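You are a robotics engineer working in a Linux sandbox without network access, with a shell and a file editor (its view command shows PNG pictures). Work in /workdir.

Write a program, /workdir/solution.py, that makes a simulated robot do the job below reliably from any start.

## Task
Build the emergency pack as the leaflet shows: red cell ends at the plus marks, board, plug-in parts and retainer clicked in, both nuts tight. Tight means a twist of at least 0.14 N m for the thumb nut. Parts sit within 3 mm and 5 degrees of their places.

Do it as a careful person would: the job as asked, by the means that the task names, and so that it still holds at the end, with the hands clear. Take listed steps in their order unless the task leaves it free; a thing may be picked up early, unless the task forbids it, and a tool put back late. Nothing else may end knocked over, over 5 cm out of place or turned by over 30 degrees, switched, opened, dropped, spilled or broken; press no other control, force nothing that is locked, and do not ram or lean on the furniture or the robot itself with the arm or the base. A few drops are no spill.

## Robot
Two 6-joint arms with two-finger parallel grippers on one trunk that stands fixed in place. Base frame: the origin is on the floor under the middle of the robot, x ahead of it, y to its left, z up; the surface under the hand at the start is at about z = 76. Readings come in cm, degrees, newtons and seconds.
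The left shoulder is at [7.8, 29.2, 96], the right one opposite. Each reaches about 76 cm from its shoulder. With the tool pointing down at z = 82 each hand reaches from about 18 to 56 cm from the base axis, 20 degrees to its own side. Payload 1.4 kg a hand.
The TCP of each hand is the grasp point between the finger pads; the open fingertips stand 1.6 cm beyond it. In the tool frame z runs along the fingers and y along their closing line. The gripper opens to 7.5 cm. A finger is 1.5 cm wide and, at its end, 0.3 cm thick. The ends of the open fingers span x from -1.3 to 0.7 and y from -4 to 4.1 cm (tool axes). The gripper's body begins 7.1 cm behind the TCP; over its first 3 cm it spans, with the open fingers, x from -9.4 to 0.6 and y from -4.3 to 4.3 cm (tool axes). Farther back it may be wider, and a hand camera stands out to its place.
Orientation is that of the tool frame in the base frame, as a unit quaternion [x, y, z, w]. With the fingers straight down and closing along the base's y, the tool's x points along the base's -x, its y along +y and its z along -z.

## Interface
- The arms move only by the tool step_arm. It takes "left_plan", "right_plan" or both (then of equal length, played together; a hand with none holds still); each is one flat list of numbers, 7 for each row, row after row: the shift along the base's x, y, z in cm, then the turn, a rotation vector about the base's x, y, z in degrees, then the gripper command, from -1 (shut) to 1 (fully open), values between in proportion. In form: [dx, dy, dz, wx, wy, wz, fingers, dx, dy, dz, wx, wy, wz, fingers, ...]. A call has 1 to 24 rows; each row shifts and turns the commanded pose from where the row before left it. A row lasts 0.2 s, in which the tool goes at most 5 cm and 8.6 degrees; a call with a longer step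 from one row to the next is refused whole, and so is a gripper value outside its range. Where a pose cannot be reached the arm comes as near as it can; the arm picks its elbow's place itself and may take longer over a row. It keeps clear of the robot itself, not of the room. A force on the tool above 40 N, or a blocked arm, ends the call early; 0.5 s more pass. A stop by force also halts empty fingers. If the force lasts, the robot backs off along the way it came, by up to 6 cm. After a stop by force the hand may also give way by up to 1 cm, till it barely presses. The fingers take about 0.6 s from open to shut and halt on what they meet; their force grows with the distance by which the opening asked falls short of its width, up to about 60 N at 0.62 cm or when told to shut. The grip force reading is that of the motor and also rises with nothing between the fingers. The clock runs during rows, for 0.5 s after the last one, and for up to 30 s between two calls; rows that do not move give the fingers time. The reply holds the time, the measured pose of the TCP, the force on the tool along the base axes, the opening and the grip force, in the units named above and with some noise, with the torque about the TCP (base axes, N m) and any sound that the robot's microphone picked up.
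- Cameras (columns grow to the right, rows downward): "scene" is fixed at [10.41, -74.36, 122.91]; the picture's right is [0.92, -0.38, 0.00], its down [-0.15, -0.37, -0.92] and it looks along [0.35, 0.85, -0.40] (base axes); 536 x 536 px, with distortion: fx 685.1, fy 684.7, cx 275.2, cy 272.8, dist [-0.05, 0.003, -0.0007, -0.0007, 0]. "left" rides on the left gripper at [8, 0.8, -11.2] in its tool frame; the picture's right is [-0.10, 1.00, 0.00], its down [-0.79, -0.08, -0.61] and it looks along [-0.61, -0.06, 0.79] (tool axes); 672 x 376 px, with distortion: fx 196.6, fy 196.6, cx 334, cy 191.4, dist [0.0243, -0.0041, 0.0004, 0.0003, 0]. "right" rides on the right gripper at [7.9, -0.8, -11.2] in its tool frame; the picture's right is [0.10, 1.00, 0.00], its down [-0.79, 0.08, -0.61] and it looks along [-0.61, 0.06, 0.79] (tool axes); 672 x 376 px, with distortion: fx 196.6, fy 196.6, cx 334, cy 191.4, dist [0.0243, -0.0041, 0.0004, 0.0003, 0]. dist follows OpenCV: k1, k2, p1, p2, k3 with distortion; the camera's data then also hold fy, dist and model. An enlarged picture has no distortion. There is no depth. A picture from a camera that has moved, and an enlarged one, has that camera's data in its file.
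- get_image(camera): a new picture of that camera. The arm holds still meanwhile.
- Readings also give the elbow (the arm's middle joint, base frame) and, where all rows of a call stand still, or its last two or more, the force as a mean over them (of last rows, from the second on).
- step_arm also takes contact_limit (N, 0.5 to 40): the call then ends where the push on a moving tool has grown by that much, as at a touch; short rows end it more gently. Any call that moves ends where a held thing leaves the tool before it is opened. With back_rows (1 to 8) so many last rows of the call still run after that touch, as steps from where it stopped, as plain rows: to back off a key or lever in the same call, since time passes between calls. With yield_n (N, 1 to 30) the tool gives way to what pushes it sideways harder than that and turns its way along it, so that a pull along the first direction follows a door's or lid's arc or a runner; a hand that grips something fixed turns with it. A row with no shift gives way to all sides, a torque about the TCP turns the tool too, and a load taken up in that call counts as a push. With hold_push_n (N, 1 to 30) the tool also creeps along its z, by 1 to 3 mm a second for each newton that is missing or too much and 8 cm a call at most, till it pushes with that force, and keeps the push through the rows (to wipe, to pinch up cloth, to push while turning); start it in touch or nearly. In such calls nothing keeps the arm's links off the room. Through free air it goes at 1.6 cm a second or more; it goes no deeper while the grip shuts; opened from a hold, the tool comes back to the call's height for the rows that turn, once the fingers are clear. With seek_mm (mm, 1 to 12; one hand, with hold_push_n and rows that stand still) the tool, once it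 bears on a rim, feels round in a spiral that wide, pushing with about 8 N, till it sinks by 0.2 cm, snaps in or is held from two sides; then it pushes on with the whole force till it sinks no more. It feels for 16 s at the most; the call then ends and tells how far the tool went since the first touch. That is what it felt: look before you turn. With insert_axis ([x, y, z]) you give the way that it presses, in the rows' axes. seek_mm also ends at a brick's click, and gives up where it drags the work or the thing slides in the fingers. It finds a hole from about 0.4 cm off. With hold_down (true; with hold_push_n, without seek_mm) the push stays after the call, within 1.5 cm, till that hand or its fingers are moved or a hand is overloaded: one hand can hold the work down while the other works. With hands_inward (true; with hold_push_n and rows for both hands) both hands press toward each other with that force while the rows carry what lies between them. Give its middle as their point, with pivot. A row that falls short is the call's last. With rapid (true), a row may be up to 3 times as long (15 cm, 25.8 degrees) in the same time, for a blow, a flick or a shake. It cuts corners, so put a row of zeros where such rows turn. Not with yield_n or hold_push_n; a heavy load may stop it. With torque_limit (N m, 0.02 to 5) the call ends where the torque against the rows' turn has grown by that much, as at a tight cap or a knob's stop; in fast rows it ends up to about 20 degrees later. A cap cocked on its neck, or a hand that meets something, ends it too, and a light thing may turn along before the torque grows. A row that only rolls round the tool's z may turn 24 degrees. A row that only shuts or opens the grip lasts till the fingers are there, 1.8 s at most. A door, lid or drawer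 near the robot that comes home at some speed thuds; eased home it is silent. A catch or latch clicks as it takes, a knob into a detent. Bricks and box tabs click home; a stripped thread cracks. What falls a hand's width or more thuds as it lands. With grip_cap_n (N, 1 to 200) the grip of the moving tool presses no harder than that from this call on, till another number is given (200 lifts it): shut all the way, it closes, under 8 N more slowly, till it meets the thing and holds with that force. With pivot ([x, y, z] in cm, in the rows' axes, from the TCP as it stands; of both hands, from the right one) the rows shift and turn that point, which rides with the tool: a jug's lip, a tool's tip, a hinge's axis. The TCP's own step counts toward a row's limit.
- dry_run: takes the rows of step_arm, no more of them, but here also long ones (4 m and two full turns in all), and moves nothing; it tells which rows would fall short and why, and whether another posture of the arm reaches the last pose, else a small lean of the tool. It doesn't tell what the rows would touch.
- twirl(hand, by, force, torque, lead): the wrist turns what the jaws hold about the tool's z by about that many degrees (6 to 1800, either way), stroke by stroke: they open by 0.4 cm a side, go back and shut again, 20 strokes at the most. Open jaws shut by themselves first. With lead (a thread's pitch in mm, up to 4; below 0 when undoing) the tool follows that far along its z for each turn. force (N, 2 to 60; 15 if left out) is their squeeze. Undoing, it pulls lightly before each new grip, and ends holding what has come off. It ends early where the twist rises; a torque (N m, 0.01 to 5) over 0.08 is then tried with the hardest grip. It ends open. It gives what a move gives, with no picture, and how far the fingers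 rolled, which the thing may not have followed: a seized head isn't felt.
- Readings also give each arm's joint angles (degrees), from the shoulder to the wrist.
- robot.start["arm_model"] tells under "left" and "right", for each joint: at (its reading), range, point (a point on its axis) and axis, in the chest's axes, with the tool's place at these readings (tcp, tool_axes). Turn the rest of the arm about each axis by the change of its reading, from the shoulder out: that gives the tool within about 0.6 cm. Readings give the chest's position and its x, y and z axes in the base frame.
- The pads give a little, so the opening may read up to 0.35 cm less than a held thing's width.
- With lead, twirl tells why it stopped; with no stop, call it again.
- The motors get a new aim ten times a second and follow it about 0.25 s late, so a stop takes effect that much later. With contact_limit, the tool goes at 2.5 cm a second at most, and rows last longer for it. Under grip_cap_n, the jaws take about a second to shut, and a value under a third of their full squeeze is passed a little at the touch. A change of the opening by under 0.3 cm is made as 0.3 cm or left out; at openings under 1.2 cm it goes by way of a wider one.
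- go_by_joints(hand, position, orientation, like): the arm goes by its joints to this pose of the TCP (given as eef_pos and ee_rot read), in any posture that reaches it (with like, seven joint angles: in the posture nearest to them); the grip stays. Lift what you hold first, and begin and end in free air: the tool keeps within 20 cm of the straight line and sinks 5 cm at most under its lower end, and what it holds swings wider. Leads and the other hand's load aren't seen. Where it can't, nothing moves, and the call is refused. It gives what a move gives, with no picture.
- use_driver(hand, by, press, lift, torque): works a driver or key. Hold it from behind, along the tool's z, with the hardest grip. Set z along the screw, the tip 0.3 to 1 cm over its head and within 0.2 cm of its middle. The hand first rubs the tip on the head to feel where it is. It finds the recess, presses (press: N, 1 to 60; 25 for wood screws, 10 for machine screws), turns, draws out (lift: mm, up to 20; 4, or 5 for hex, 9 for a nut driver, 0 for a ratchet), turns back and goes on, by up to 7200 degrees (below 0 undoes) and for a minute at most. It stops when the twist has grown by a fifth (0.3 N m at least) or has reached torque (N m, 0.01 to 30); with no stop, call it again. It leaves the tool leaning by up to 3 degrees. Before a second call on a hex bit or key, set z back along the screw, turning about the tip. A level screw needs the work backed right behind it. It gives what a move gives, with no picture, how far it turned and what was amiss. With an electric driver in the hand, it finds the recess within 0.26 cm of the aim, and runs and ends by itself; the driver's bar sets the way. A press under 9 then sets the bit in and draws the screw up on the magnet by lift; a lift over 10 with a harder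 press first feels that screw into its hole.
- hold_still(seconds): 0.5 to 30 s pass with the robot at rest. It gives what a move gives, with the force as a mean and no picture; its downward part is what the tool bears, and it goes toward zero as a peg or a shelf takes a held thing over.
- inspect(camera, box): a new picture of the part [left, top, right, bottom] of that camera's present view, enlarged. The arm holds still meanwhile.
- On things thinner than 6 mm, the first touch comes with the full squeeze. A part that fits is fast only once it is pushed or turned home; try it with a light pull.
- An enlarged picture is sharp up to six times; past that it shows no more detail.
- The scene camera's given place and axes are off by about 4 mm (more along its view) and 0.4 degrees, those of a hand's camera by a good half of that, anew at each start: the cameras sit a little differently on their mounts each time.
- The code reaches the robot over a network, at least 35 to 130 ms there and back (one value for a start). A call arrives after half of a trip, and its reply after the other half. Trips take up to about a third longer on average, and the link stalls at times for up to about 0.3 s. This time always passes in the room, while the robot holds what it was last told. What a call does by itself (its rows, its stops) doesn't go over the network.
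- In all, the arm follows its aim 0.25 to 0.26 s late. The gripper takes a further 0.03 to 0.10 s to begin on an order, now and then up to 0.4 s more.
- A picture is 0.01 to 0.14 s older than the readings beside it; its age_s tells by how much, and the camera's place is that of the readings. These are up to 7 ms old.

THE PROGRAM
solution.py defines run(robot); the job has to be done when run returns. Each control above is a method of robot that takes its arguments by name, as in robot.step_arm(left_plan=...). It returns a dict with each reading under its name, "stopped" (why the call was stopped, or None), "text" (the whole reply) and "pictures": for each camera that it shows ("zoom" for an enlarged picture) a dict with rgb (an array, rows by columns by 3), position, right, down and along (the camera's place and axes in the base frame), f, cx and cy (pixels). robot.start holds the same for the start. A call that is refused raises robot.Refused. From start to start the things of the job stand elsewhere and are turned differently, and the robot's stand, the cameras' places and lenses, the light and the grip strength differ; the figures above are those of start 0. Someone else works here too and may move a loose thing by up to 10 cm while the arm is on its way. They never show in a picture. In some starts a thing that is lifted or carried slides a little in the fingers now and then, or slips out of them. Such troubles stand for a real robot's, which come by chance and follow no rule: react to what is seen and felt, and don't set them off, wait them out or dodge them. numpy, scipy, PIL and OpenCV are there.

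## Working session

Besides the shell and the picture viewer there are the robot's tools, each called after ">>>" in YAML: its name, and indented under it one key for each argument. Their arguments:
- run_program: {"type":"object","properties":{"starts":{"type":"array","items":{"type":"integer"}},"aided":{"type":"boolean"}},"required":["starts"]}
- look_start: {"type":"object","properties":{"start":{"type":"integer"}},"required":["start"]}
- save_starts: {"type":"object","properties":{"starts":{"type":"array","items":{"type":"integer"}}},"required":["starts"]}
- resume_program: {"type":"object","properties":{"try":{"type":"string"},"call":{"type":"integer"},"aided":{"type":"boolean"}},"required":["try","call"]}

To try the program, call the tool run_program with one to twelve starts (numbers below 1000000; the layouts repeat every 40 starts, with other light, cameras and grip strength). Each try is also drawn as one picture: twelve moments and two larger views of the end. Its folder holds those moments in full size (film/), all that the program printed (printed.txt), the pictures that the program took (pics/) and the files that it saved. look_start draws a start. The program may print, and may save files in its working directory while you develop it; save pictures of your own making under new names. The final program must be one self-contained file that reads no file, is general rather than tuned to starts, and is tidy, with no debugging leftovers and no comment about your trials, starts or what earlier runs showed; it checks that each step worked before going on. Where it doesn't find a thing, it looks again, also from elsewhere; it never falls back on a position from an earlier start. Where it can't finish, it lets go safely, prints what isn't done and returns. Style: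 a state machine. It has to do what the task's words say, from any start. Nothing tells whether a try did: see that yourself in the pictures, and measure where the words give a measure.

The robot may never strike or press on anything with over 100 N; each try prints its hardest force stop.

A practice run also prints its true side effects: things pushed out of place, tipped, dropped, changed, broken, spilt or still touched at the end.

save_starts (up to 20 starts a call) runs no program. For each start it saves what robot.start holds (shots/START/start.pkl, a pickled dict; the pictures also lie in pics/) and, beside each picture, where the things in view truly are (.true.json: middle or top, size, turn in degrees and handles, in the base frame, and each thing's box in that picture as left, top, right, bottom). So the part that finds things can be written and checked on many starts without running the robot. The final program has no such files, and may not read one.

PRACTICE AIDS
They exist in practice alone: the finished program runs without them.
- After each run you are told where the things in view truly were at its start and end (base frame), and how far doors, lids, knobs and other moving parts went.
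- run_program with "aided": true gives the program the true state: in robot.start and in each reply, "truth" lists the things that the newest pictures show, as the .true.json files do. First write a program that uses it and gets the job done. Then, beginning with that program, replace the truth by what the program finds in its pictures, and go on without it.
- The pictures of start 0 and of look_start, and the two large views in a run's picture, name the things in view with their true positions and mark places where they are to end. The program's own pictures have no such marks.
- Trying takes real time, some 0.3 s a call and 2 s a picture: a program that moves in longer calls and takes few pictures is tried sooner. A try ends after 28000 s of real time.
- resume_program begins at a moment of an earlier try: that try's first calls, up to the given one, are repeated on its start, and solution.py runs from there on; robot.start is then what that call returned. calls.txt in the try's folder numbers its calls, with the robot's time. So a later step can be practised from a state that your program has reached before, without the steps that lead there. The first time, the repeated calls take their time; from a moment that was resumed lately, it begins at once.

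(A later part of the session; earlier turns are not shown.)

View /workdir/tmp/m.png

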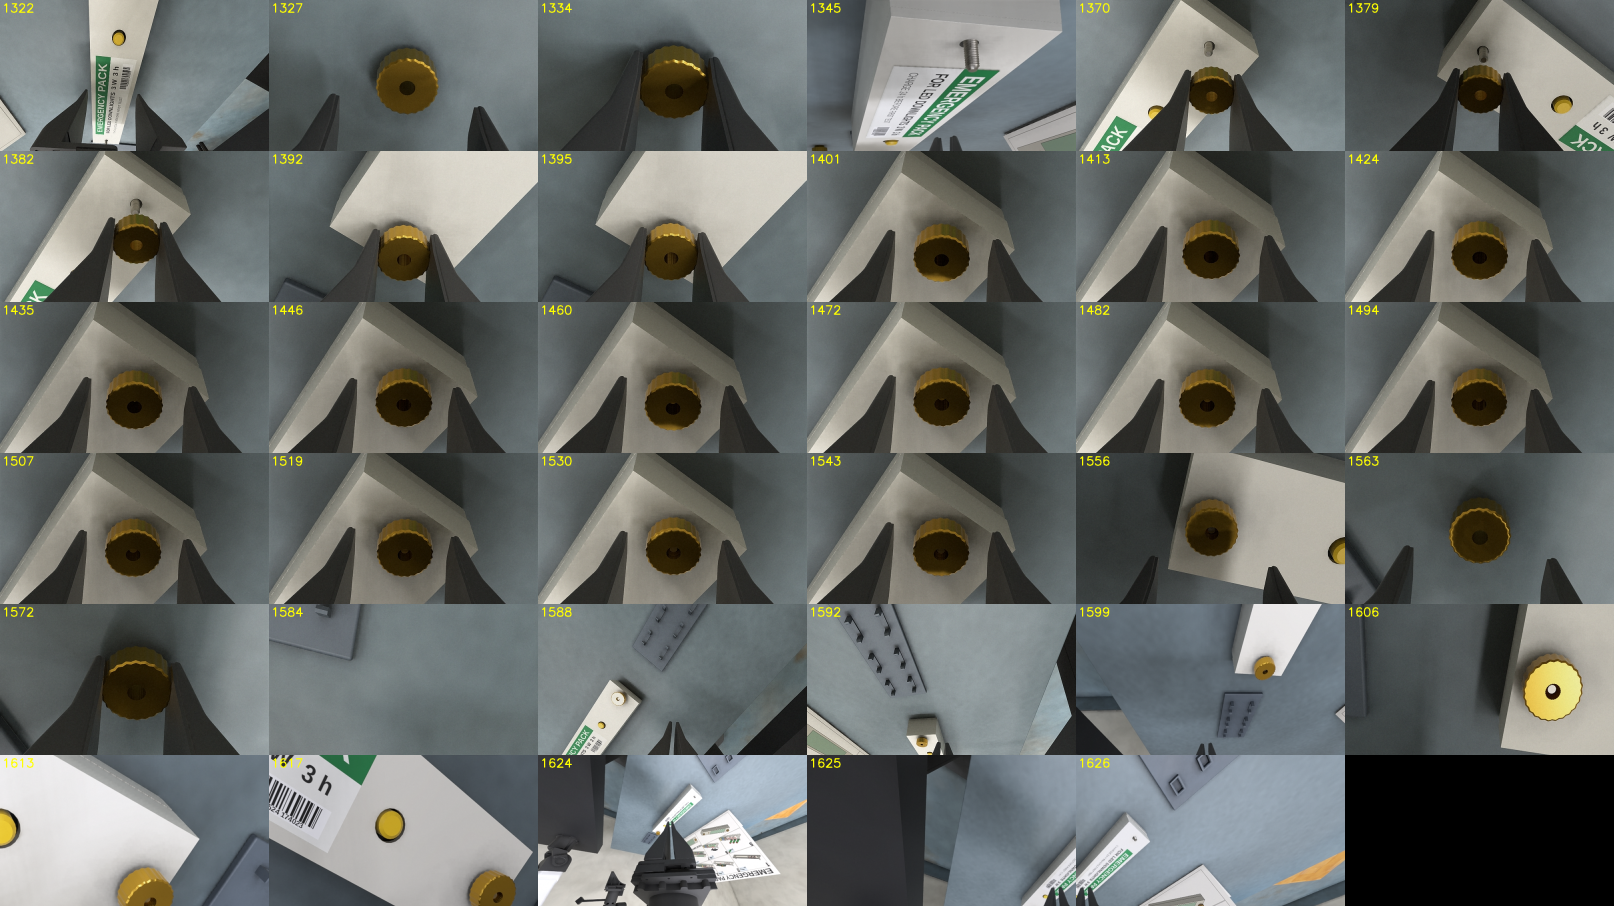

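```bash
cd /workdir && sed -n '1560,1586p' runs/041_start262/calls.txt | tr '\n' ';'; echo; for n in 1563 1572 1584; do cat runs/041_start262/pics/${n}_zoom.json | tr -d ' \n' | cut -c1-400; echo; done; cat src/k_robot.py; sed -n 1,215p src/l_handling.py
```

```text
1560 1840.4 s step_arm;1561 1841.6 s step_arm;1562 1841.8 s inspect;1563 1841.9 s inspect;1564 1842.0 s inspect;1565 1842.2 s dry_run;1566 1844.4 s step_arm;1567 1845.8 s step_arm;1568 1845.9 s inspect;1569 1846.1 s inspect;1570 1846.2 s inspect;1571 1846.3 s dry_run;1572 1846.5 s dry_run;1573 1846.6 s dry_run;1574 1846.8 s dry_run;1575 1848.4 s step_arm;1576 1850.0 s step_arm;1577 1850.2 s dry_run;1578 1851.6 s step_arm;1579 1852.8 s step_arm;1580 1852.9 s inspect;1581 1853.0 s inspect;1582 1853.2 s inspect;1583 1853.3 s dry_run;1584 1856.3 s step_arm;1585 1857.8 s step_arm;1586 1857.9 s inspect;
{"position":[29.36,-36.13,92.19],"right":[-0.9095,0.4158,-0.0026],"down":[0.328,0.7212,0.6102],"along":[0.2556,0.5541,-0.7923],"f":1182.0,"cx":329.9,"cy":418.9,"age_s":0.023}

{"position":[29.25,-36.17,89.07],"right":[-0.912,0.4101,0.002],"down":[0.3248,0.7191,0.6144],"along":[0.2506,0.561,-0.7891],"f":1161.2,"cx":335.9,"cy":306.1,"age_s":0.049}

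{"position":[35.84,-18.24,100.12],"right":[-0.9789,-0.2032,0.0215],"down":[-0.179,0.9036,0.3891],"along":[-0.0984,0.377,-0.921],"f":1183.7,"cx":336.1,"cy":696.9,"age_s":0.047}



# ----------------------------------------------------------- moving and seeing

# For the left arm: where the tool goes to view the table, its heading and its lean. The right one mirrors them.
STATIONS = [(30, 32, 99, 0, -10), (33, 16, 98, -60, 5), (42, 12, 97, -25, 15), (44, 34, 97, 10, 15),
            (32, 46, 97, 50, -5)]
PARKING = (28, 45, 96, 0, 0)
SHUT = 0.3


def station(side, x, y, z, yaw, lean):
    return pose([x, -SIDE[side] * y, z], tool_down(-SIDE[side] * yaw, lean))


class Worker:
    """Both arms at the bench: getting about, and finding and measuring things."""

    def __init__(self, robot):
        self.arms = [Arm(robot, side) for side in SIDE]
        self.bench = Bench()
        self.calibration = Calibration({arm.side: arm.kinematics for arm in self.arms})
        self.calibrated = False
        self.together = False    # whether both hands are at the pack; else one is parked while the other moves
        self.random = np.random.default_rng(0)

    def other(self, arm):
        return self.arms[arm is self.arms[0]]

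    def free_arms(self):
        return [arm for arm in self.arms if arm.load is None]

    def travel(self, arm, goal, alone=True):
        """Take the tool to a pose by a way that is clear; tells whether there was one."""
        if alone and not self.together:
            self.park(self.other(arm))
        for route in itertools.islice(find_route(arm, self.bench.ground(layer=4.2), goal), 3):
            if arm.can_follow(arm.way(route + [arm.reading_for(goal)])):
                arm.arrive(goal, route)
                return True
        return False

    def park(self, arm):
        """Take a hand out of the other's way; with a load it stays low and well over the table."""
        goal = station(arm.side, *PARKING)
        if arm.load is not None:
            ground = self.bench.ground(layer=4.2)
            goal[:3, 3] = np.clip(goal[:3, 3], *(self.bench.table_corners + [[10, 10, TABLE_Z], [-10, -10, TABLE_Z]]))
            goal[2, 3] += 1.5 - ground.above(ground.wide, apply(goal, hand_points(arm)))
        if np.linalg.norm(gap(arm.pose, goal)[0]) > 6 and not self.travel(arm, goal, alone=False):
            raise Trouble(f"the {arm.side} arm finds no way out")

    def seat_camera(self, arm):
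        """Find how the hand's camera sits, from a picture of the fingers."""
        arm.grip = 1.5
        self.park(arm)
        for _ in range(4):
            arm.fingers(1.5)
            seat = find_seat(arm.look(apply(arm.pose, -0.7 * X), 3.3), arm.opening)
            if seat is not None:
                arm.kinematics.seat = seat
                return
            arm.line(shifted(arm.pose, [3, 2 * SIDE[arm.side], 0]))
        raise Trouble(f"the {arm.side} camera does not show its fingers")

    def survey(self, scatter=0.0):
        """Pictures of the whole table; `scatter` moves the stations about."""
        views = []
        for arm in self.free_arms():
            arm.grip, (width, height) = SHUT, arm.image_size
            for place in STATIONS:
                place = place + scatter * self.random.uniform(-1, 1, 5) * [3, 5, 1, 25, 10]
                if self.travel(arm, station(arm.side, *place)):
                    views += [arm.picture(box) for box in ([0, 0, width, height], [16, 0, width / 2 + 16, height / 2],
                                                           [width / 2 - 16, 0, width - 16, height / 2])]
        for arm in self.arms:
            own = [view for view in views if view.posture[0] == arm.side]
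            if arm.table_colour is None and own:
                arm.table_colour = table_colour(own)
            for view in own:
                view.table = arm.table_colour
        return views

    def find_marks(self, views):
        """Find the case and the cover, and with them a first calibration; tells whether both arms saw them."""
        for arm in self.arms:
            arm.kinematics.errors = Kinematics.USUAL.copy()
        self.calibration = Calibration({arm.side: arm.kinematics for arm in self.arms})
        for view in views:
            view.camera = self.calibration.camera(view.posture)
        found = [(name, view, fit) for view in views for name, fit in rough_sightings(view).items()]
        for name, least in MARKS.items():
            fits = [(view, fit) for kind, view, fit in found if kind == name and fit.support > least]
            groups = [[(view, fit) for view, fit in fits if alike(one.pose, fit.pose, 5, 20)] for _, one in fits]
            for view, fit in max(groups, key=lambda group: sum(fit.support - 0.4 for _, fit in group), default=[]):
                self.calibration.add(view, name, fit)
        if len(self.calibration.marks) < len(MARKS):
            return False
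        self.calibration.solve()
        for view in views:
            self.sight_marks(view)
        sides = [view.posture[0] for (view, _), miss in self.calibration.solve().items() if miss < 8]
        return all(sides.count(side) >= 3 for side in SIDE)

    def sight_marks(self, view):
        sighted = [self.calibration.sight(view, name) for name in self.calibration.marks]
        if any(sighted):
            self.calibration.solve()
        for name, T in self.calibration.marks.items():
            self.bench.things[name].move(T)
        return any(sighted)

    def calibrate(self, arm, wanted=7):
        """Look at the marks from the postures that tell the most about the arm's errors; tells which last showed."""
        calibration, good, shown = self.calibration, 0, {}
        weights = np.diag(1 / np.array([0.04, 0.04, 0.06, 0.3, 0.15, 0.1]))
        for attempt in range(2 * wanted):
            name = list(calibration.marks)[attempt % len(calibration.marks)]
            points = apply(calibration.marks[name], KINDS[name].hull[::7])
            tools, _, costs = viewpoints(arm, self.bench.ground(), points, (22, 28, 35), 5.0)
            gains = {}
            for k in self.random.permutation(np.flatnonzero((costs < costs.min(initial=NEVER) + 3.5)))[:80]:
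                posture = arm.side, arm.kinematics.reading(tools[k], arm.play), arm.play
                J = weights @ calibration.slopes(posture, name, calibration.marks[name])
                gains[k] = np.linalg.slogdet(np.eye(6) + J @ calibration.covariance @ J.T)[1] - 0.3 * costs[k]
            if any(self.travel(arm, tools[k]) for k in sorted(gains, key=gains.get, reverse=True)[:4]):
                view = arm.look(apply(calibration.marks[name], KINDS[name].corners), 2.0)
                good += self.sight_marks(view)
                shown[name] = (view, name) in calibration.sightings
            if good == wanted:
                break
        return shown

    def screen(self, arm, view, points, without):
        """Tell a hand's view what may hide these points: things on the bench, and the hand's load."""
        self.bench.screen(view, points, without)
        if arm.load is not None:
            view.screens.append((arm.load.kind.shape, inv(arm.kinematics.mount) @ arm.load.in_hand, 0.06))

    def view_of(self, points, margin, unlike=(), **options):
        """Go where some points can be seen well, if possible unlike in earlier views, and take a picture."""
        ground, choices = self.bench.ground(), []
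        for arm in (arm for arm in self.arms if arm.load is None or arm.load.kind.radius < SMALL):
            tools, sights, costs = viewpoints(arm, ground, points, **options)
            for view in unlike:
                costs = costs + 5 * ramp(sights @ unit(points.mean(0) - view.camera[:3, 3]), 0.75, 0.95)
            choices += [(costs[k] + 20 * (arm.load is not None), arm, tools[k]) for k in np.argsort(costs)[:12:3]]
        for _, arm, tool in sorted(choices, key=lambda choice: choice[0]):
            arm.grip = SHUT if arm.load is None else arm.grip
            if self.travel(arm, tool):
                view = arm.look(points, margin)
                self.screen(arm, view, points, [])
                return view
        raise OutOfSight("no arm can look there")

    def examine(self, place, things):
        """Look closely at a place; gives whichever of these lost things lies there its pose."""
        kinds = {thing.kind.shaped(self.bench.assembly(thing)): thing for thing in reversed(things)}
        radius, floor = max(kind.radius for kind in kinds), float(self.bench.floor(things[0].kind, place))
        place = np.append(place[:2], floor + 0.8)
        views = [self.view_of(place + circle(0, 0, radius, 0, 8), 1.5)]
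        guesses = [guess for kind in kinds
                   for guess in first_guesses(views[0], kind, place, floor, 2.0 + (radius > SMALL))]
        enough = 0.42 if things[0].name in FIXTURES else 0.58
        for least in (enough - 0.15, enough - 0.08, enough - 0.04):
            ranked = ranked_guesses(guesses)
            merit, best = ranked[0]
            if merit < least:
                return None
            rivals = [score for score, guess in ranked
                      if guess.kind is not best.kind or best.kind.turn_between(guess.pose, best.pose) > 20]
            if len(views) > 1 and merit > enough + 0.1 and merit > max(rivals, default=0) + 0.04:
                break
            points = apply(best.pose, best.kind.hull)
            views.append(self.view_of(points, 1.2, unlike=views))
            guesses = [guess for score, guess in ranked[:6] if score > merit - 0.2]
            silhouettes = {kind: Silhouette(views[-1], kind, points.mean(0)) for kind in kinds}
            for guess in guesses:
                guess.refine(silhouettes[guess.kind], 0.7 if floor == TABLE_Z else 1.2)
            merit, best = ranked_guesses(guesses)[0]
            if merit < enough + 0.12 and things[0].name not in FIXTURES:
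                guesses += best.tipped()
        merit, best = ranked_guesses(guesses)[0]
        if merit < enough or self.bench.mistaken(best):
            return None
        kinds[best.kind].move(self.bench.settled(best.kind, best.pose))
        return kinds[best.kind]

    def search(self, thing, tops, everywhere, near=None):
        """Look for a lost thing wherever these top views show its colour."""
        colour = PART_COLOURS.get(thing.kind.name)
        places = likely_places(tops, thing.kind, self.bench.open_ground(tops[0], thing.kind, everywhere))
        for place in (place for place in places if near is None or np.linalg.norm((place - near)[:2]) < 18):
            same = [other for other in self.bench.lost()
                    if other is not thing and colour and PART_COLOURS.get(other.kind.name) == colour]
            with contextlib.suppress(OutOfSight):
                if thing.pose is None:
                    self.examine(place, [thing] + same)

    def search_near(self, thing):
        """Look for a lost thing round the place where it last was."""
        views, points = [], circle(*thing.last[:2], 8 + thing.kind.radius, TABLE_Z + 1, 8)
        with contextlib.suppress(OutOfSight):
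            if self.examine(thing.last, [thing]):
                return
            for _ in range(3):
                views.append(self.view_of(points, 5.0, unlike=views, distances=(29, 36, 45)))
        if views:
            self.search(thing, self.bench.top_views(views), True, thing.last)


# ---------------------------------------------------------------- handling

SPARE = 0.22
SHOWN = 0.52                 # the share of a thing's edges that has to show
CLICKING = ("board", "retainer", *PLUGS)

# How high above its seat a part begins to enter, and from how high the seat shows under it.
ENTRY = {"board": 0.8, "cell": 0.8, "retainer": 0.6, "cover": 1.45, "nut": 1.05, **dict.fromkeys(PLUGS, 0.7)}
OVERVIEW = {"cover": 4.7, "nut": 4.2}
STUD_SIGHT = 3.0             # the height of a nut from which all of its stud shows
NUT_WIDTH, NUT_OPENING = 2.16, 3.8
NUT_GRIP = 2.1               # how high the tool is above the foot of the nut that it turns
THREAD_LENGTH, THREAD_PITCH = 0.6, 0.08
PULL = 0.9                   # how far a nut is pulled to try its thread
TIGHT = 0.2                  # the twist (N m) to which a nut is tightened, well above the 0.14 that it needs
CELL_DROP = 0.3              # a cell is let go about this far above its seat, to keep the fingers off the sockets


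def feelers(kind):
    """The offsets with which a part is tried, one after the other, when it meets the rim of its seat."""
    shifts = [pose(0.15 * axis) for axis in (X, -X, Y, -Y)]
    turns = [pose(rotation=rz(k * min(math.degrees(0.15 / kind.reach), 10))) for k in (1, -1) if kind.name != "nut"]
    return [np.eye(4)] * 2 + (turns + shifts if kind.name == "button" else shifts + turns)


class BadGrip(Trouble):
    """The held thing has to be put down and taken anew."""


class Fitter(Worker):
    """Picks things up, puts them down and fits them."""

    def hover(self, arm, tool, least=3.0):
        """Go above a tool pose, clear of what stands round it; tells whether there was a way."""
        ground = self.bench.ground()
        height = max(least, 0.6 - ground.above(ground.wide, apply(tool, hand_points(arm))))
        return self.travel(arm, arm.kinematics.tool(raised_reading(arm, tool, height), arm.play))

    def rise(self, arm, height):
        arm.follow(arm.way([raised_reading(arm, arm.pose, height)], 1.0))

    def measure(self, arm, view, thing, shift, turn):
        """Correct the pose of a thing on the bench from a picture."""
        if thing in self.bench.family(self.bench.case):
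            self.bench.level_case()
        self.screen(arm, view, apply(thing.pose, thing.kind.hull), self.bench.family(thing))
        find = functools.partial(find_shape, reach=2 * shift) if thing.kind.radius < SMALL else find_large_shape
        fit = find(self.bench.assembly(thing), thing.pose, view, self.bench.spread(thing, shift, turn))
        if fit.support < SHOWN or belied(thing.kind, fit.pose, view):
            thing.lose()
            raise Trouble(f"the {thing.name} is not where it was")
        thing.move(find_spin(thing.kind.shape, fit.pose, view) if thing.name == "button" else fit.pose)

    def measure_load(self, arm, view, fresh=False):
        """Find from a picture how the held thing sits in the hand; unless the grip is fresh it may have slid down."""
        thing, tool = arm.load, view.camera @ inv(arm.kinematics.mount)
        shape, pinch = self.bench.assembly(thing), apply(tool, PINCH)
        self.bench.screen(view, apply(tool @ thing.gripped, thing.kind.hull), [])

        def fit_near(pitch, doubt, slide, reach):
            T = tool @ pose(PINCH, ry(pitch)) @ pose(-PINCH) @ thing.gripped
            spread = spread_about(T, pinch, [doubt, 0.04, 0.04], [1.0, 5.0, 1.5], tool[:3, :3])
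            spread[:3, :3] += slide ** 2 * np.outer(T[2, :3], T[2, :3])
            return find_shape(shape, T, view, spread, reach)

        fit = fit_near(0, 0.15, 0.04, 0.4) if fresh else fit_near(0, 0.04, 0.3, 0.4)
        if fit.support < SHOWN + 0.08 and not fresh:
            wide = max((fit_near(pitch, 0.2, 0.8, 1.2) for pitch in (0, -12, 12, -25, 25)), key=lambda f: f.support)
            if wide.support > max(fit.support, SHOWN) + 0.1:
                apart = np.subtract(*(view.project(apply(f.pose, thing.kind.hull)) for f in (fit, wide)))
                if np.abs(apart).max() > 0.25 * view.scale(pinch):
                    fit, thing.gripped = wide, inv(tool) @ wide.pose
        if fit.support < SHOWN:
            raise BadGrip(f"the {thing.name} does not show in the hand")
        spin = inv(fit.pose) @ find_spin(shape, fit.pose, view) if thing.name == "button" else np.eye(4)
        thing.in_hand, thing.gripped = inv(tool) @ fit.pose @ spin, thing.gripped @ spin

    def load_points(self, arm):
        return apply(arm.pose @ arm.load.in_hand, arm.load.kind.hull)

    def check_load(self, arm, beside=np.empty((0, 3)), margin=0.8):
        """Look at the held thing and at some points beside it, and make sure that it has not slid; gives the view."""
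        thing = arm.load
        arm.rest()
        view, before = arm.look(np.vstack([self.load_points(arm), beside]), margin), thing.in_hand
        self.measure_load(arm, view)
        slide = np.linalg.norm(apply(thing.in_hand, thing.kind.centre) - apply(before, thing.kind.centre))
        if slide > 0.45 or thing.kind.turn_between(before, thing.in_hand) > 8:
            raise Trouble(f"the {thing.name} has slid in the hand")
        return view

    def sight_loose(self, arm, thing):
        """Measure a thing that the hand is about to touch; tells how far it lay from where it was thought to be."""
        before = thing.middle
        self.measure(arm, arm.look(apply(thing.pose, thing.kind.hull), 1.0), thing, 0.3, 3.0)
        moved = np.linalg.norm(thing.middle - before)
        if moved > 0.7:
            raise Trouble(f"the {thing.name} has been moved")
        return moved

    def approach(self, arm, thing, grasp, width):
        """Bring the open fingers on both sides of a thing; tells whether there was a way to it."""
        kind = thing.kind
        arm.grip = min(width + 2.0, FULL_OPENING)
        if arm.grip == FULL_OPENING > arm.opening + 0.5:
            self.rise(arm, 3.0)      # the fingers open meanwhile, so that the way is tried with the hand's full width
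        if not self.hover(arm, kind.squared(thing.pose) @ grasp):
            return False
        ground = self.bench.ground()
        for _ in range(2):
            moved = self.sight_loose(arm, thing)
            tool = kind.squared(thing.pose) @ grasp
            sure = max(5 * moved, np.linalg.norm(gap(arm.pose, tool)[0][:2])) < 1.5
            arm.grip = min(width + 2 * SPARE + 0.1, FULL_OPENING)
            clear = 0.4 - ground.above(ground.near, apply(tool, place_fingers(width, SPARE)))
            arm.settle(shifted(tool, max(clear, 0.8) * Z))
            if sure:
                break
        if arm.descend(tool, 0.5):
            if arm.pose[2, 3] > tool[2, 3] + 0.45:
                self.bench.lose_near(thing.middle, 2.0)
                raise Trouble(f"the fingers meet something beside the {thing.name}")
            arm.shift(0.1 * Z)
        return True

    def drag(self, arm, thing, grasp, width, shift):
        """Pinch a thing gently and draw it over the table; tells whether there was a way to it."""
        if not self.approach(arm, thing, grasp, width):
            return False
        arm.fingers(0.0, GENTLE)
        thing.move(shifted(thing.pose, shift))
        arm.line(shifted(arm.pose, shift + 0.3 * Z), 0.7)
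        arm.fingers(min(width + 0.7, FULL_OPENING))
        self.rise(arm, 3.0)
        return True

    def rake(self, arm, thing, tool, shift):
        """Draw a small thing over the table with the shut fingertips; tells whether there was a way to it."""
        arm.grip, offset = SHUT, shifted(tool, -thing.middle)
        if not self.hover(arm, tool):
            return False
        self.sight_loose(arm, thing)
        tool, height = shifted(offset, thing.middle), apply(thing.pose, thing.kind.corners)[:, 2].max() - TABLE_Z
        arm.settle(shifted(tool, height * Z), 0.15)
        arm.descend(shifted(tool, -0.7 * Z))
        thing.move(shifted(thing.pose, shift))
        arm.line(shifted(arm.pose, shift), 0.4)
        self.rise(arm, 3.0)
        return True

    def pick(self, arm, thing, grasp, width):
        """Take a thing by a grasp; tells whether there was a way to it."""
        kind = thing.kind
        if not self.approach(arm, thing, grasp, width):
            return False
        arm.fingers(0.0)
        if not -0.4 < arm.opening - width < 0.2:
            arm.fingers(min(max(arm.opening, width) + 0.7, FULL_OPENING))
            thing.lose()
            raise Trouble(f"the fingers did not close on the {thing.name}")
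        thing.seen = kind.squared(thing.pose) if kind.name == "cell" else thing.pose
        off = inv(arm.pose) @ kind.squared(thing.pose) @ grasp
        snapped = pose(apply(off, PINCH) * [1, 0, 1], ry(rotvec(off)[1])) @ pose(-PINCH)
        thing.in_hand = thing.gripped = snapped @ inv(off) @ inv(arm.pose) @ thing.pose
        arm.load, arm.load_width = thing, arm.opening
        with contextlib.suppress(BadGrip):
            self.measure_load(arm, arm.look(self.load_points(arm), 0.8), fresh=True)
        thing.gripped = thing.in_hand
        self.rise(arm, 3.0)
        if kind.radius < SMALL:
            arm.fingers(0.0, GENTLE)
        return True

    def let_go(self, arm):
        """Open the fingers; where their tips are wedged between other things, ease them and try a little higher."""
        thing, wanted = arm.load, min(arm.opening + 0.7, FULL_OPENING)
        thing.seen, thing.in_hand, arm.load = arm.pose @ thing.in_hand, None, None
        arm.fingers(wanted)
        for _ in range(6):
            if arm.opening < wanted - 0.2:
                arm.fingers(arm.opening - 0.3)
                arm.shift(0.25 * Z)
                arm.fingers(wanted)

    def set_down(self, arm, place):
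        """Put the held thing on the table below the hand."""
        thing, shown = arm.load, True
        try:
            self.check_load(arm)
        except BadGrip:
            shown = False
        tool = place @ inv(thing.in_hand)
        arm.settle(shifted(tool, (0.6 if shown else 1.8) * Z), 0.1)
        arm.descend(shifted(tool, -0.6 * Z))
        if shown and arm.pose[2, 3] > tool[2, 3] + 0.8:
            self.bench.lose_near(place[:3, 3], thing.kind.radius + 10)
            raise Trouble(f"something lies under the {thing.name}")
        self.let_go(arm)
        thing.seen = self.bench.flattened(thing.kind, thing.seen)[1]
        if not shown:
            thing.lose()
        self.rise(arm, 3.0)

    def reach_seat(self, arm, aim):
        """Go where the held part and its seat both show; tells whether there was a way."""
        thing = arm.load
        tools = np.array([aim @ pose(y * Y) @ inv(thing.in_hand) for y in ((-7, 7) if thing.name == "cover" else (0,))])
        costs = reach_cost(arm, self.bench.ground(), tools) + 0.2 * np.abs(tools[:, 0, 3] - 33)
        return any(self.hover(arm, tools[k], OVERVIEW.get(thing.kind.name, 3.0)) for k in np.argsort(costs))

    def sight_pair(self, arm, shift):
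        """Measure the held part and its host in one picture; gives the view."""
        thing = arm.load
```

```bash
cd /workdir && cat src/e_arm.py; cat build.py; cat hooks.py | head -120; cat cfg.txt
```

```text
# -------------------------------------------------------------------- arms

class Trouble(Exception):
    """A step did not work out."""


class OutOfSight(Trouble):
    """No hand's camera can be brought to show a place."""


PLAY = np.array([0.1, 0.0, 0.0, 0.0, 0.08, 0.0])
RUN_UP = 6 * PLAY
FULL_OPENING = 7.5
FIRM, GENTLE = 200.0, 15.0   # caps on the grip (N): none for pushing and turning, and that for carrying small parts
SEATED = 0.35                # a part that is no higher than this above its seat has found it


class Kinematics:
    """What lies between an arm's readings and its true pose."""

    # Six each: the joints' offsets, their sag under load, the camera's seat, and the arm's (shift, tilt, reach).
    USUAL = np.array([0, 0, 0, 0, 0, 0, 0, 0.03, 0.08, 0.7, 0.3, 0, 0, 0, 0, 0, 0, 0, 0, 0, 0, 0, -0.4, 0.3])
    SPREAD = np.array([1, 1.5, 1.5, 2.5, 2.5, 4, 1e-3, 0.06, 0.12, 0.35, 0.7, 1e-3,
                       0.02, 0.04, 0.08, 0.2, 0.2, 0.2, 0.5, 0.4, 0.3, 0.4, 0.6, 0.25])

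    def __init__(self, side):
        self.side, self.seat, self.errors = side, camera_mount(side), self.USUAL.copy()

    @property
    def mount(self):
        return nudge(self.seat, self.errors[12:18])

    def outward(self, q):
        return rz(SIDE[self.side] * q[0])[:, 0]

    def base(self, q):
        """How the whole arm is displaced in a posture."""
        at = pose(arm_base(self.side))
        return nudge(at, np.append(self.errors[18:23], 0)) @ shifted(inv(at), self.errors[23] * self.outward(q))

    def drift(self, q, play):
        return self.errors[:6] + self.errors[6:12] * gravity_torques(self.side, q) - play

    def tool(self, q, play):
        return self.base(q) @ forward(self.side, q + self.drift(q, play))

    def reading(self, T, play):
        """The joint readings at which the tool truly has pose T."""
        q = inverse(self.side, shifted(T, 0.1 * (arm_base(self.side) - T[:3, 3])))
        for _ in range(3):
            q = inverse(self.side, inv(self.base(q)) @ T) - self.drift(q, play)
        return q


class Arm:
    """One arm with its hand and camera. Poses given to it and by it are true ones."""

    def __init__(self, robot, side):
        self.robot, self.side = robot, side
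        self.kinematics = Kinematics(side)
        self.q, self.play = None, np.zeros(6)
        self.clicks = 0          # how many it has heard
        self.note(robot.start)
        self.grip = self.opening
        self.cap = FIRM
        self.load = None         # the thing in the hand
        self.load_width = 0.0
        self.table_colour = None
        lens = robot.start["pictures"][side]
        self.focus, self.image_centre = float(lens["f"]), np.array([lens["cx"], lens["cy"]], float)
        self.image_size = np.array(lens["rgb"].shape[1::-1], float)

    def note(self, reply):
        self.read = pose(reply[self.side + "_eef_pos"], Rotation.from_quat(reply[self.side + "_ee_rot"]).as_matrix())
        q, coarse = inverse(self.side, self.read), np.delete(reply[self.side + "_joint angles"], 2)
        q = q if np.abs(q - coarse).max() < 1 else coarse
        if self.q is not None:
            self.play = np.clip(self.play + q - self.q, -PLAY, PLAY)
        self.q = q
        self.opening = reply[self.side + "_opening"]
        self.force = np.array(reply.get(self.side + "_mean force", reply[self.side + "_force"]))
        self.twist = reply[self.side + "_ft_torque"][2]
        self.clicks += any(sound in reply.get("text", "") for sound in ("heard: snap", "heard: click"))
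        return reply

    def call(self, control, **arguments):
        try:
            return getattr(self.robot, control)(**arguments)
        except self.robot.Refused as refusal:
            raise Trouble(f"the robot refused: {refusal}") from refusal

    @property
    def pose(self):
        return self.kinematics.tool(self.q, self.play)

    @property
    def camera(self):
        return self.pose @ self.kinematics.mount

    @property
    def command(self):
        return float(np.clip(2 * self.grip / FULL_OPENING - 1, -1, 1))

    def reading_for(self, T):
        q = self.kinematics.reading(T, self.play)
        if np.isnan(q).any():
            raise Trouble("a pose lies out of reach")
        change = q - self.q
        return q + np.where(np.abs(change) > 0.3 * PLAY, np.sign(change) * PLAY - self.play, 0)

    def rows(self, rows, **options):
        """Play rows of shift and turn with the present grip."""
        for first in range(0, len(rows), 24):
            plan = [float(v) for row in rows[first:first + 24] for v in (*row, self.command)]
            reply = self.note(self.call("step_arm", **{self.side + "_plan": plan}, **options))
            if reply["stopped"]:
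                raise Trouble(f"the {self.side} arm was {reply['stopped']}")

    def way(self, angles, step=4.0, turn=8.0):
        """The poses, at most `step` and `turn` apart, on the way through these joint readings."""
        poses, q = [self.read], self.q
        for goal in angles:
            probes = [forward(self.side, q + (goal - q) * f) for f in np.linspace(0, 1, 9)]
            lengths = np.linalg.norm([gap(a, b) for a, b in zip(probes, probes[1:])], axis=2)
            count = max(1, math.ceil(8 * (lengths / [step, turn]).max()))
            poses += [forward(self.side, q + (goal - q) * k / count) for k in range(1, count + 1)]
            q = goal
        return poses

    def can_follow(self, poses):
        """Whether the robot expects to get through these poses."""
        poses = [poses[k] for k in np.linspace(0, len(poses) - 1, min(len(poses), 25)).round().astype(int)]
        plan = [float(v) for a, b in zip(poses, poses[1:]) for v in (*np.concatenate(gap(a, b)), self.command)]
        try:
            reply = self.robot.dry_run(**{self.side + "_plan": plan})
        except self.robot.Refused:
            return False
        return not any("fall short" in key for key in reply)

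    def follow(self, poses):
        self.rows([np.concatenate(gap(a, b)) for a, b in zip(poses, poses[1:])])

    def line(self, T, step=1.5, turn=6.0):
        """Go straight to a pose."""
        shift, twist = gap(self.read, forward(self.side, self.reading_for(T)))
        count = max(1, math.ceil(np.linalg.norm(shift) / step), math.ceil(np.linalg.norm(twist) / turn))
        self.rows([np.append(shift, twist) / count] * count)

    def arrive(self, T, route):
        """Go by some joint readings to a pose, at last slowly and always from the side that settles the play."""
        step, turn = (4.0, 8.0) if self.load is None else (3.0, 6.0)
        self.follow(self.way(route + [self.reading_for(T) - RUN_UP], step, turn))
        if np.linalg.norm(gap(self.pose, T)[0]) > 2.5:
            raise Trouble(f"the {self.side} arm did not get there")
        self.line(T, 0.2, 0.3)

    def shift(self, by):
        self.rows([np.append(by, np.zeros(3))])

    def settle(self, T, within=0.05, tries=5):
        """Go straight to a pose and take up what the soft joints leave over."""
        for _ in range(tries):
            shift, twist = gap(self.pose, T)
            if np.linalg.norm(shift) > 0.4 or np.linalg.norm(twist) > 8 * within:
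                self.line(T)
            elif np.linalg.norm(shift * [1, 1, 0.3]) > within:
                self.shift(0.6 * shift)

    def descend(self, T, step=0.25, force=4.0):
        """Go down to a pose step by step; tells whether something stopped the hand with this force."""
        free, lag, push = self.force[2], 0.0, 0.0
        while self.pose[2, 3] > T[2, 3] + 0.06 and not (lag > 0.2 and push > force or lag > 4):
            left = T[:3, 3] - self.pose[:3, 3]
            move = np.append(0.5 * left[:2] * (push < 3), max(left[2], -step))
            self.shift(move)
            lag += self.pose[2, 3] - T[2, 3] + left[2] - move[2]
            push = self.force[2] - free
        stopped = lag > 0.2 and push > force or lag > 4
        give = max(lag, 0.2) / max(push, 4)
        for _ in range(4):
            if self.force[2] - free > 3 and lag > 0.15:
                self.shift(Z * give * (self.force[2] - free - 1))
        return stopped

    def push(self, z, entry, most):
        """Push down for the tool to get to height z, gently while above `entry`; it ends at a click."""
        free, clicks = self.force[2], self.clicks
        for _ in range(50):
            left, force = self.pose[2, 3] - z, self.force[2] - free
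            if self.clicks > clicks or force > np.interp(left, [SEATED, entry], [most, min(most, 8)]) or left < -0.7:
                break
            self.shift(-Z * (0.25 if force > 12 else 0.15))
        return self.force[2] - free

    def ease(self, force):
        """Take back a push of this force."""
        free = self.force[2] - force
        for _ in range(8):
            if self.force[2] - free > 2.5:
                self.shift(Z * (self.force[2] - free) / 25)

    def fingers(self, opening, cap=FIRM):
        options = {} if cap == self.cap else {"grip_cap_n": cap}
        self.grip, self.cap = opening, cap
        self.rows([np.zeros(6)], **options)

    def rest(self, seconds=0.5):
        return self.note(self.call("hold_still", seconds=seconds))

    def picture(self, box):
        """An enlarged picture of a part of the hand camera's view."""
        reply = self.call("inspect", camera=self.side, box=[int(round(v)) for v in box])
        view = View(reply["pictures"]["zoom"], self.camera)
        view.posture, view.table, view.own_screens = (self.side, self.q, self.play), self.table_colour, 2
        tool = inv(self.kinematics.mount)
        view.screens = [(fingers_shape(self.opening), tool, 0.08), (GRIPPER_BODY, tool, 0.2)]
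        return view

    def look(self, points, margin=0.5, most=6.0):
        """A picture, enlarged as far as it still shows these points."""
        seen = apply(inv(self.camera), np.reshape(points, (-1, 3)))
        depth = np.maximum(seen[:, 2:], 3.0)
        pixels, pad = seen[:, :2] / depth * self.focus + self.image_centre, margin / depth * self.focus
        low, high = np.clip([(pixels - pad).min(0), (pixels + pad).max(0)], 0, self.image_size)
        size = self.image_size * np.clip(((high - low) / self.image_size).max(), 1 / most, 1)
        corner = np.clip((low + high - size) / 2, 0, self.image_size - size)
        return self.picture([*corner, *(corner + size)])
"""Concatenate src into sol.py (for development) or solution.py (with 'final')."""
import glob,sys,os
text=''.join(open(f).read() for f in sorted(glob.glob('/workdir/src/*.py')))
compile(text,'sol.py','exec')
open('/workdir/sol.tmp','w').write(text); os.replace('/workdir/sol.tmp','/workdir/sol.py')
open('/workdir/solution.py','w').write(text if 'final' in sys.argv else "import sys; sys.path.insert(0,'/workdir')\nfrom dev import run\n")
print(len(text.splitlines()),'lines')
@wrap_method(Job,'calibrate')
def _(f,self):
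    out=f(self); C=self.worker.calibration
    log('  misses',np.sort(list(C.solve().values())).round(0))
    for a in self.worker.arms: log('  ',a.side,a.kinematics.errors)
    for k,T in C.marks.items(): log('  ',k,round(heading(T[:,0]),1),vs_truth(k,apply(T,KINDS[k].centre)))
    L=self.bench.leaflet; log('   leaflet',round(heading(L[:,0])-90,1),vs_truth('leaflet',apply(L,[9.65,0,13.3])))
    return out
LAST={}
@wrap_method(Guess,'refine')
def _(f,self,sil,*a):
    out=f(self,sil,*a); self.view=sil.view; return out
_rg=sol.ranked_guesses
def _ranked(guesses):
    R=_rg(guesses); g=R[0][1]
    if LAST.get('v') is not g.view:
        LAST['v']=g.view; n=draw(g.view,[(g.kind.shape,g.pose)],g.kind.name)
        log(f'    view {n}',' | '.join(f'{h.kind.name[:4]} {m:.2f} s{h.supports[-1]:.2f} a{h.agreed[-1]/h.areas[-1]:.2f} d{h.kind.turn_between(h.pose,g.pose):.0f}' for m,h in R[:4]))
    return R
sol.ranked_guesses=_ranked
@wrap_method(Worker,'examine')
def _(f,self,place,things):
    log('  examine',place,[t.name for t in things]); t=f(self,place,things)
    if t: log('  found',t.name,t.middle,'up',t.pose[2,:3],'yaw x/y',round(heading(t.pose[:,0])),round(heading(t.pose[:,1])),vs_truth(t.name,t.middle))
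    return t
_fs=sol.find_shape
def _find(shape,T,view,spread,reach):
    fit=_fs(shape,T,view,spread,reach); LAST['fit']=(shape,T,fit); LAST['view']=view; LAST.get('all',[]).append(fit); return fit
sol.find_shape=_find
def fitlog(tag,view,frame=np.eye(4)):
    shape,T,fit=LAST['fit']; n=draw(view,[(shape,fit.pose)],tag); c=shape.corners().mean(0); R=frame[:3,:3]
    log(f'    {n} {tag} s{fit.support:.2f} moved',R.T@(apply(fit.pose,c)-apply(T,c)),(R.T@gap(T,fit.pose)[1]).round(1))
@wrap_method(Fitter,'measure')
def _(f,self,arm,view,thing,*a,**k):
    try: return f(self,arm,view,thing,*a,**k)
    finally: fitlog(thing.name,view)
@wrap_method(Fitter,'measure_load')
def _(f,self,arm,view,*a,**k):
    th=arm.load; before=th.in_hand; LAST['all']=[]
    try: return f(self,arm,view,*a,**k)
    finally:
        tool=view.camera@inv(arm.kinematics.mount); A=LAST.pop('all'); fit=next((x for x in A if np.allclose(x.pose,tool@th.in_hand)),A[0])
        LAST['fit']=(LAST['fit'][0],tool@before,fit); fitlog('held_'+th.name,view,arm.pose)
        if len(A)>1: log('      wide',np.array([x.support for x in A]))
        if ROBOT[0] and ROBOT[0].truth: log('      held',vs_truth(th.name,apply(tool@th.in_hand,th.kind.centre)))
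@wrap_method(Fitter,'find_in_seat')
def _(f,self,arm,thing):
    out=f(self,arm,thing); fitlog('seat_'+thing.name,LAST['view']); truth_rel(self.bench,thing); return out
def truth_rel(b,th):
    r=ROBOT[0]
    if not r.truth: return
    c=r.truth['case'][0]; C=pose([c['centre'][0],c['centre'][1],76],rz(c['yaw'])); want=apply(inv(b.case.pose)@th.home,th.kind.centre)
    L=[(apply(inv(C),t['centre']),t) for t in r.truth[th.kind.name]]; p,t=min(L,key=lambda x:np.linalg.norm(x[0]-want))
    log('   truth in case',th.name,p,'want',want,'yaw',t['yaw']-c['yaw'],'tilt',t['tilt'],'case',c['centre'],c['yaw'])
def tilt(T): return round(angle_between(T[:3,2],-Z)),round(heading(T[:3,1]))
@wrap_method(Fitter,'pick')
def _(f,self,arm,th,grasp,width):
    tool=th.kind.squared(th.pose)@grasp; log('  pick',arm.side,th.name,th.middle,f'width {width:.2f} lean/y',tilt(tool),'q',inverse(arm.side,tool).round())
    out=f(self,arm,th,grasp,width); log('   ->',out,'opening',arm.opening); return out
@wrap_method(Fitter,'hover')
def _(f,self,arm,tool,*a):
    if arm.load: log('  hover',arm.side,tool[:3,3],'lean/y',tilt(tool),'q',inverse(arm.side,tool).round())
    return f(self,arm,tool,*a)
TRACE=[None]
@wrap_method(Arm,'shift')
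def _(f,self,by):
    c=self.clicks; f(self,by)
    if TRACE[0] is not None: TRACE[0].append((self.pose[2,3],self.force[2],self.clicks-c))
def traced(tag,z0,f,arm,*a,**k):
    TRACE[0]=[]; f0=arm.force[2]
    try: out=f(*a,**k); return out
    finally: log('   '+tag,' '.join(f'{z-z0:.2f}:{F-f0:.0f}'+'*'*c for z,F,c in TRACE[0])); TRACE[0]=None
@wrap_method(Arm,'push')
def _(f,self,z,*a): return traced('push',z,f,self,self,z,*a)
@wrap_method(Arm,'descend')
def _(f,self,T,*a,**k): return traced('descend',T[2,3],f,self,self,T,*a,**k)
@wrap_method(Fitter,'enter')
def _(f,self,arm,aim):
    out=f(self,arm,aim); log(f'   entered {out:.2f}'); return out
@wrap_method(Job,'step')
def _(f,self):
    n=len(self.troubles); f(self)
    for t in self.troubles[n:]: log('  TROUBLE',t)
    if self.worker.calibrated: self.worker.calibration.sightings={}
_fe=sol.fit_edges
def _fit(shape,T,views,*a,**k):
    fit=_fe(shape,T,views,*a,**k)
    if shape is STUD: n=draw(views[0],[(STUD,fit.pose)],'stud'); log(f'    {n} stud s{fit.support:.2f}',(inv(T)@fit.pose)[:3,3])
    return fit
sol.fit_edges=_fit
@wrap_method(Fitter,'find_stud')
def _(f,self,arm):
    f(self,arm); nut=arm.load; log('   stud at',nut.home[:3,3])
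_sp=sol.find_spin
def _spin(shape,T,view):
    U=_sp(shape,T,view); log('      spin',round(rotvec(inv(T)@U)[2],1),'up %.2f'%U[2,2],'yaw',round(heading(U[:,0]),1)); return U
sol.find_spin=_spin
@wrap_method(Fitter,'stroke')
def _(f,self,arm,nut,twists):
    n=len(twists); out=f(self,arm,nut,twists); r=ROBOT[0]; s=''
    if r.truth: t=min(r.truth['nut'][-2:],key=lambda t:np.linalg.norm(t['centre']-nut.home[:3,3])); s=f"true z {t['centre'][2]} yaw {t['yaw']}"
    log('  stroke',np.array(twists[n:]),'base',np.median(twists).round(2),out,s); return out
@wrap_method(Fitter,'start_thread')
def _(f,self,arm,nut):
    out=f(self,arm,nut); log('  caught',out); return out
@wrap_method(Fitter,'sight_nut')
def _(f,self,arm,nut):
    try: return f(self,arm,nut)
    finally:
        fitlog('onstud' if LAST['fit'][0] is nut.kind.shape else 'onstud_case',LAST['view'])
        if nut.pose is not None: log('      hand off',arm.pose[:3,3]-self.at_nut(arm,nut)[:3,3],f'level {nut.level-nut.home[2,3]:.2f}')
_fl=sol.find_large_shape
def _findl(shape,T,view,spread,*a):
    fit=_fl(shape,T,view,spread,*a); LAST['fit']=(shape,T,fit); LAST['view']=view; return fit
sol.find_large_shape=_findl

def _logged(f,self):
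    try: return f(self)
    except Trouble: raise
    except Exception: log('  FAULT',traceback.format_exc()); print('FAULT',traceback.format_exc()[-400:]); raise
{'limit':9000}
```

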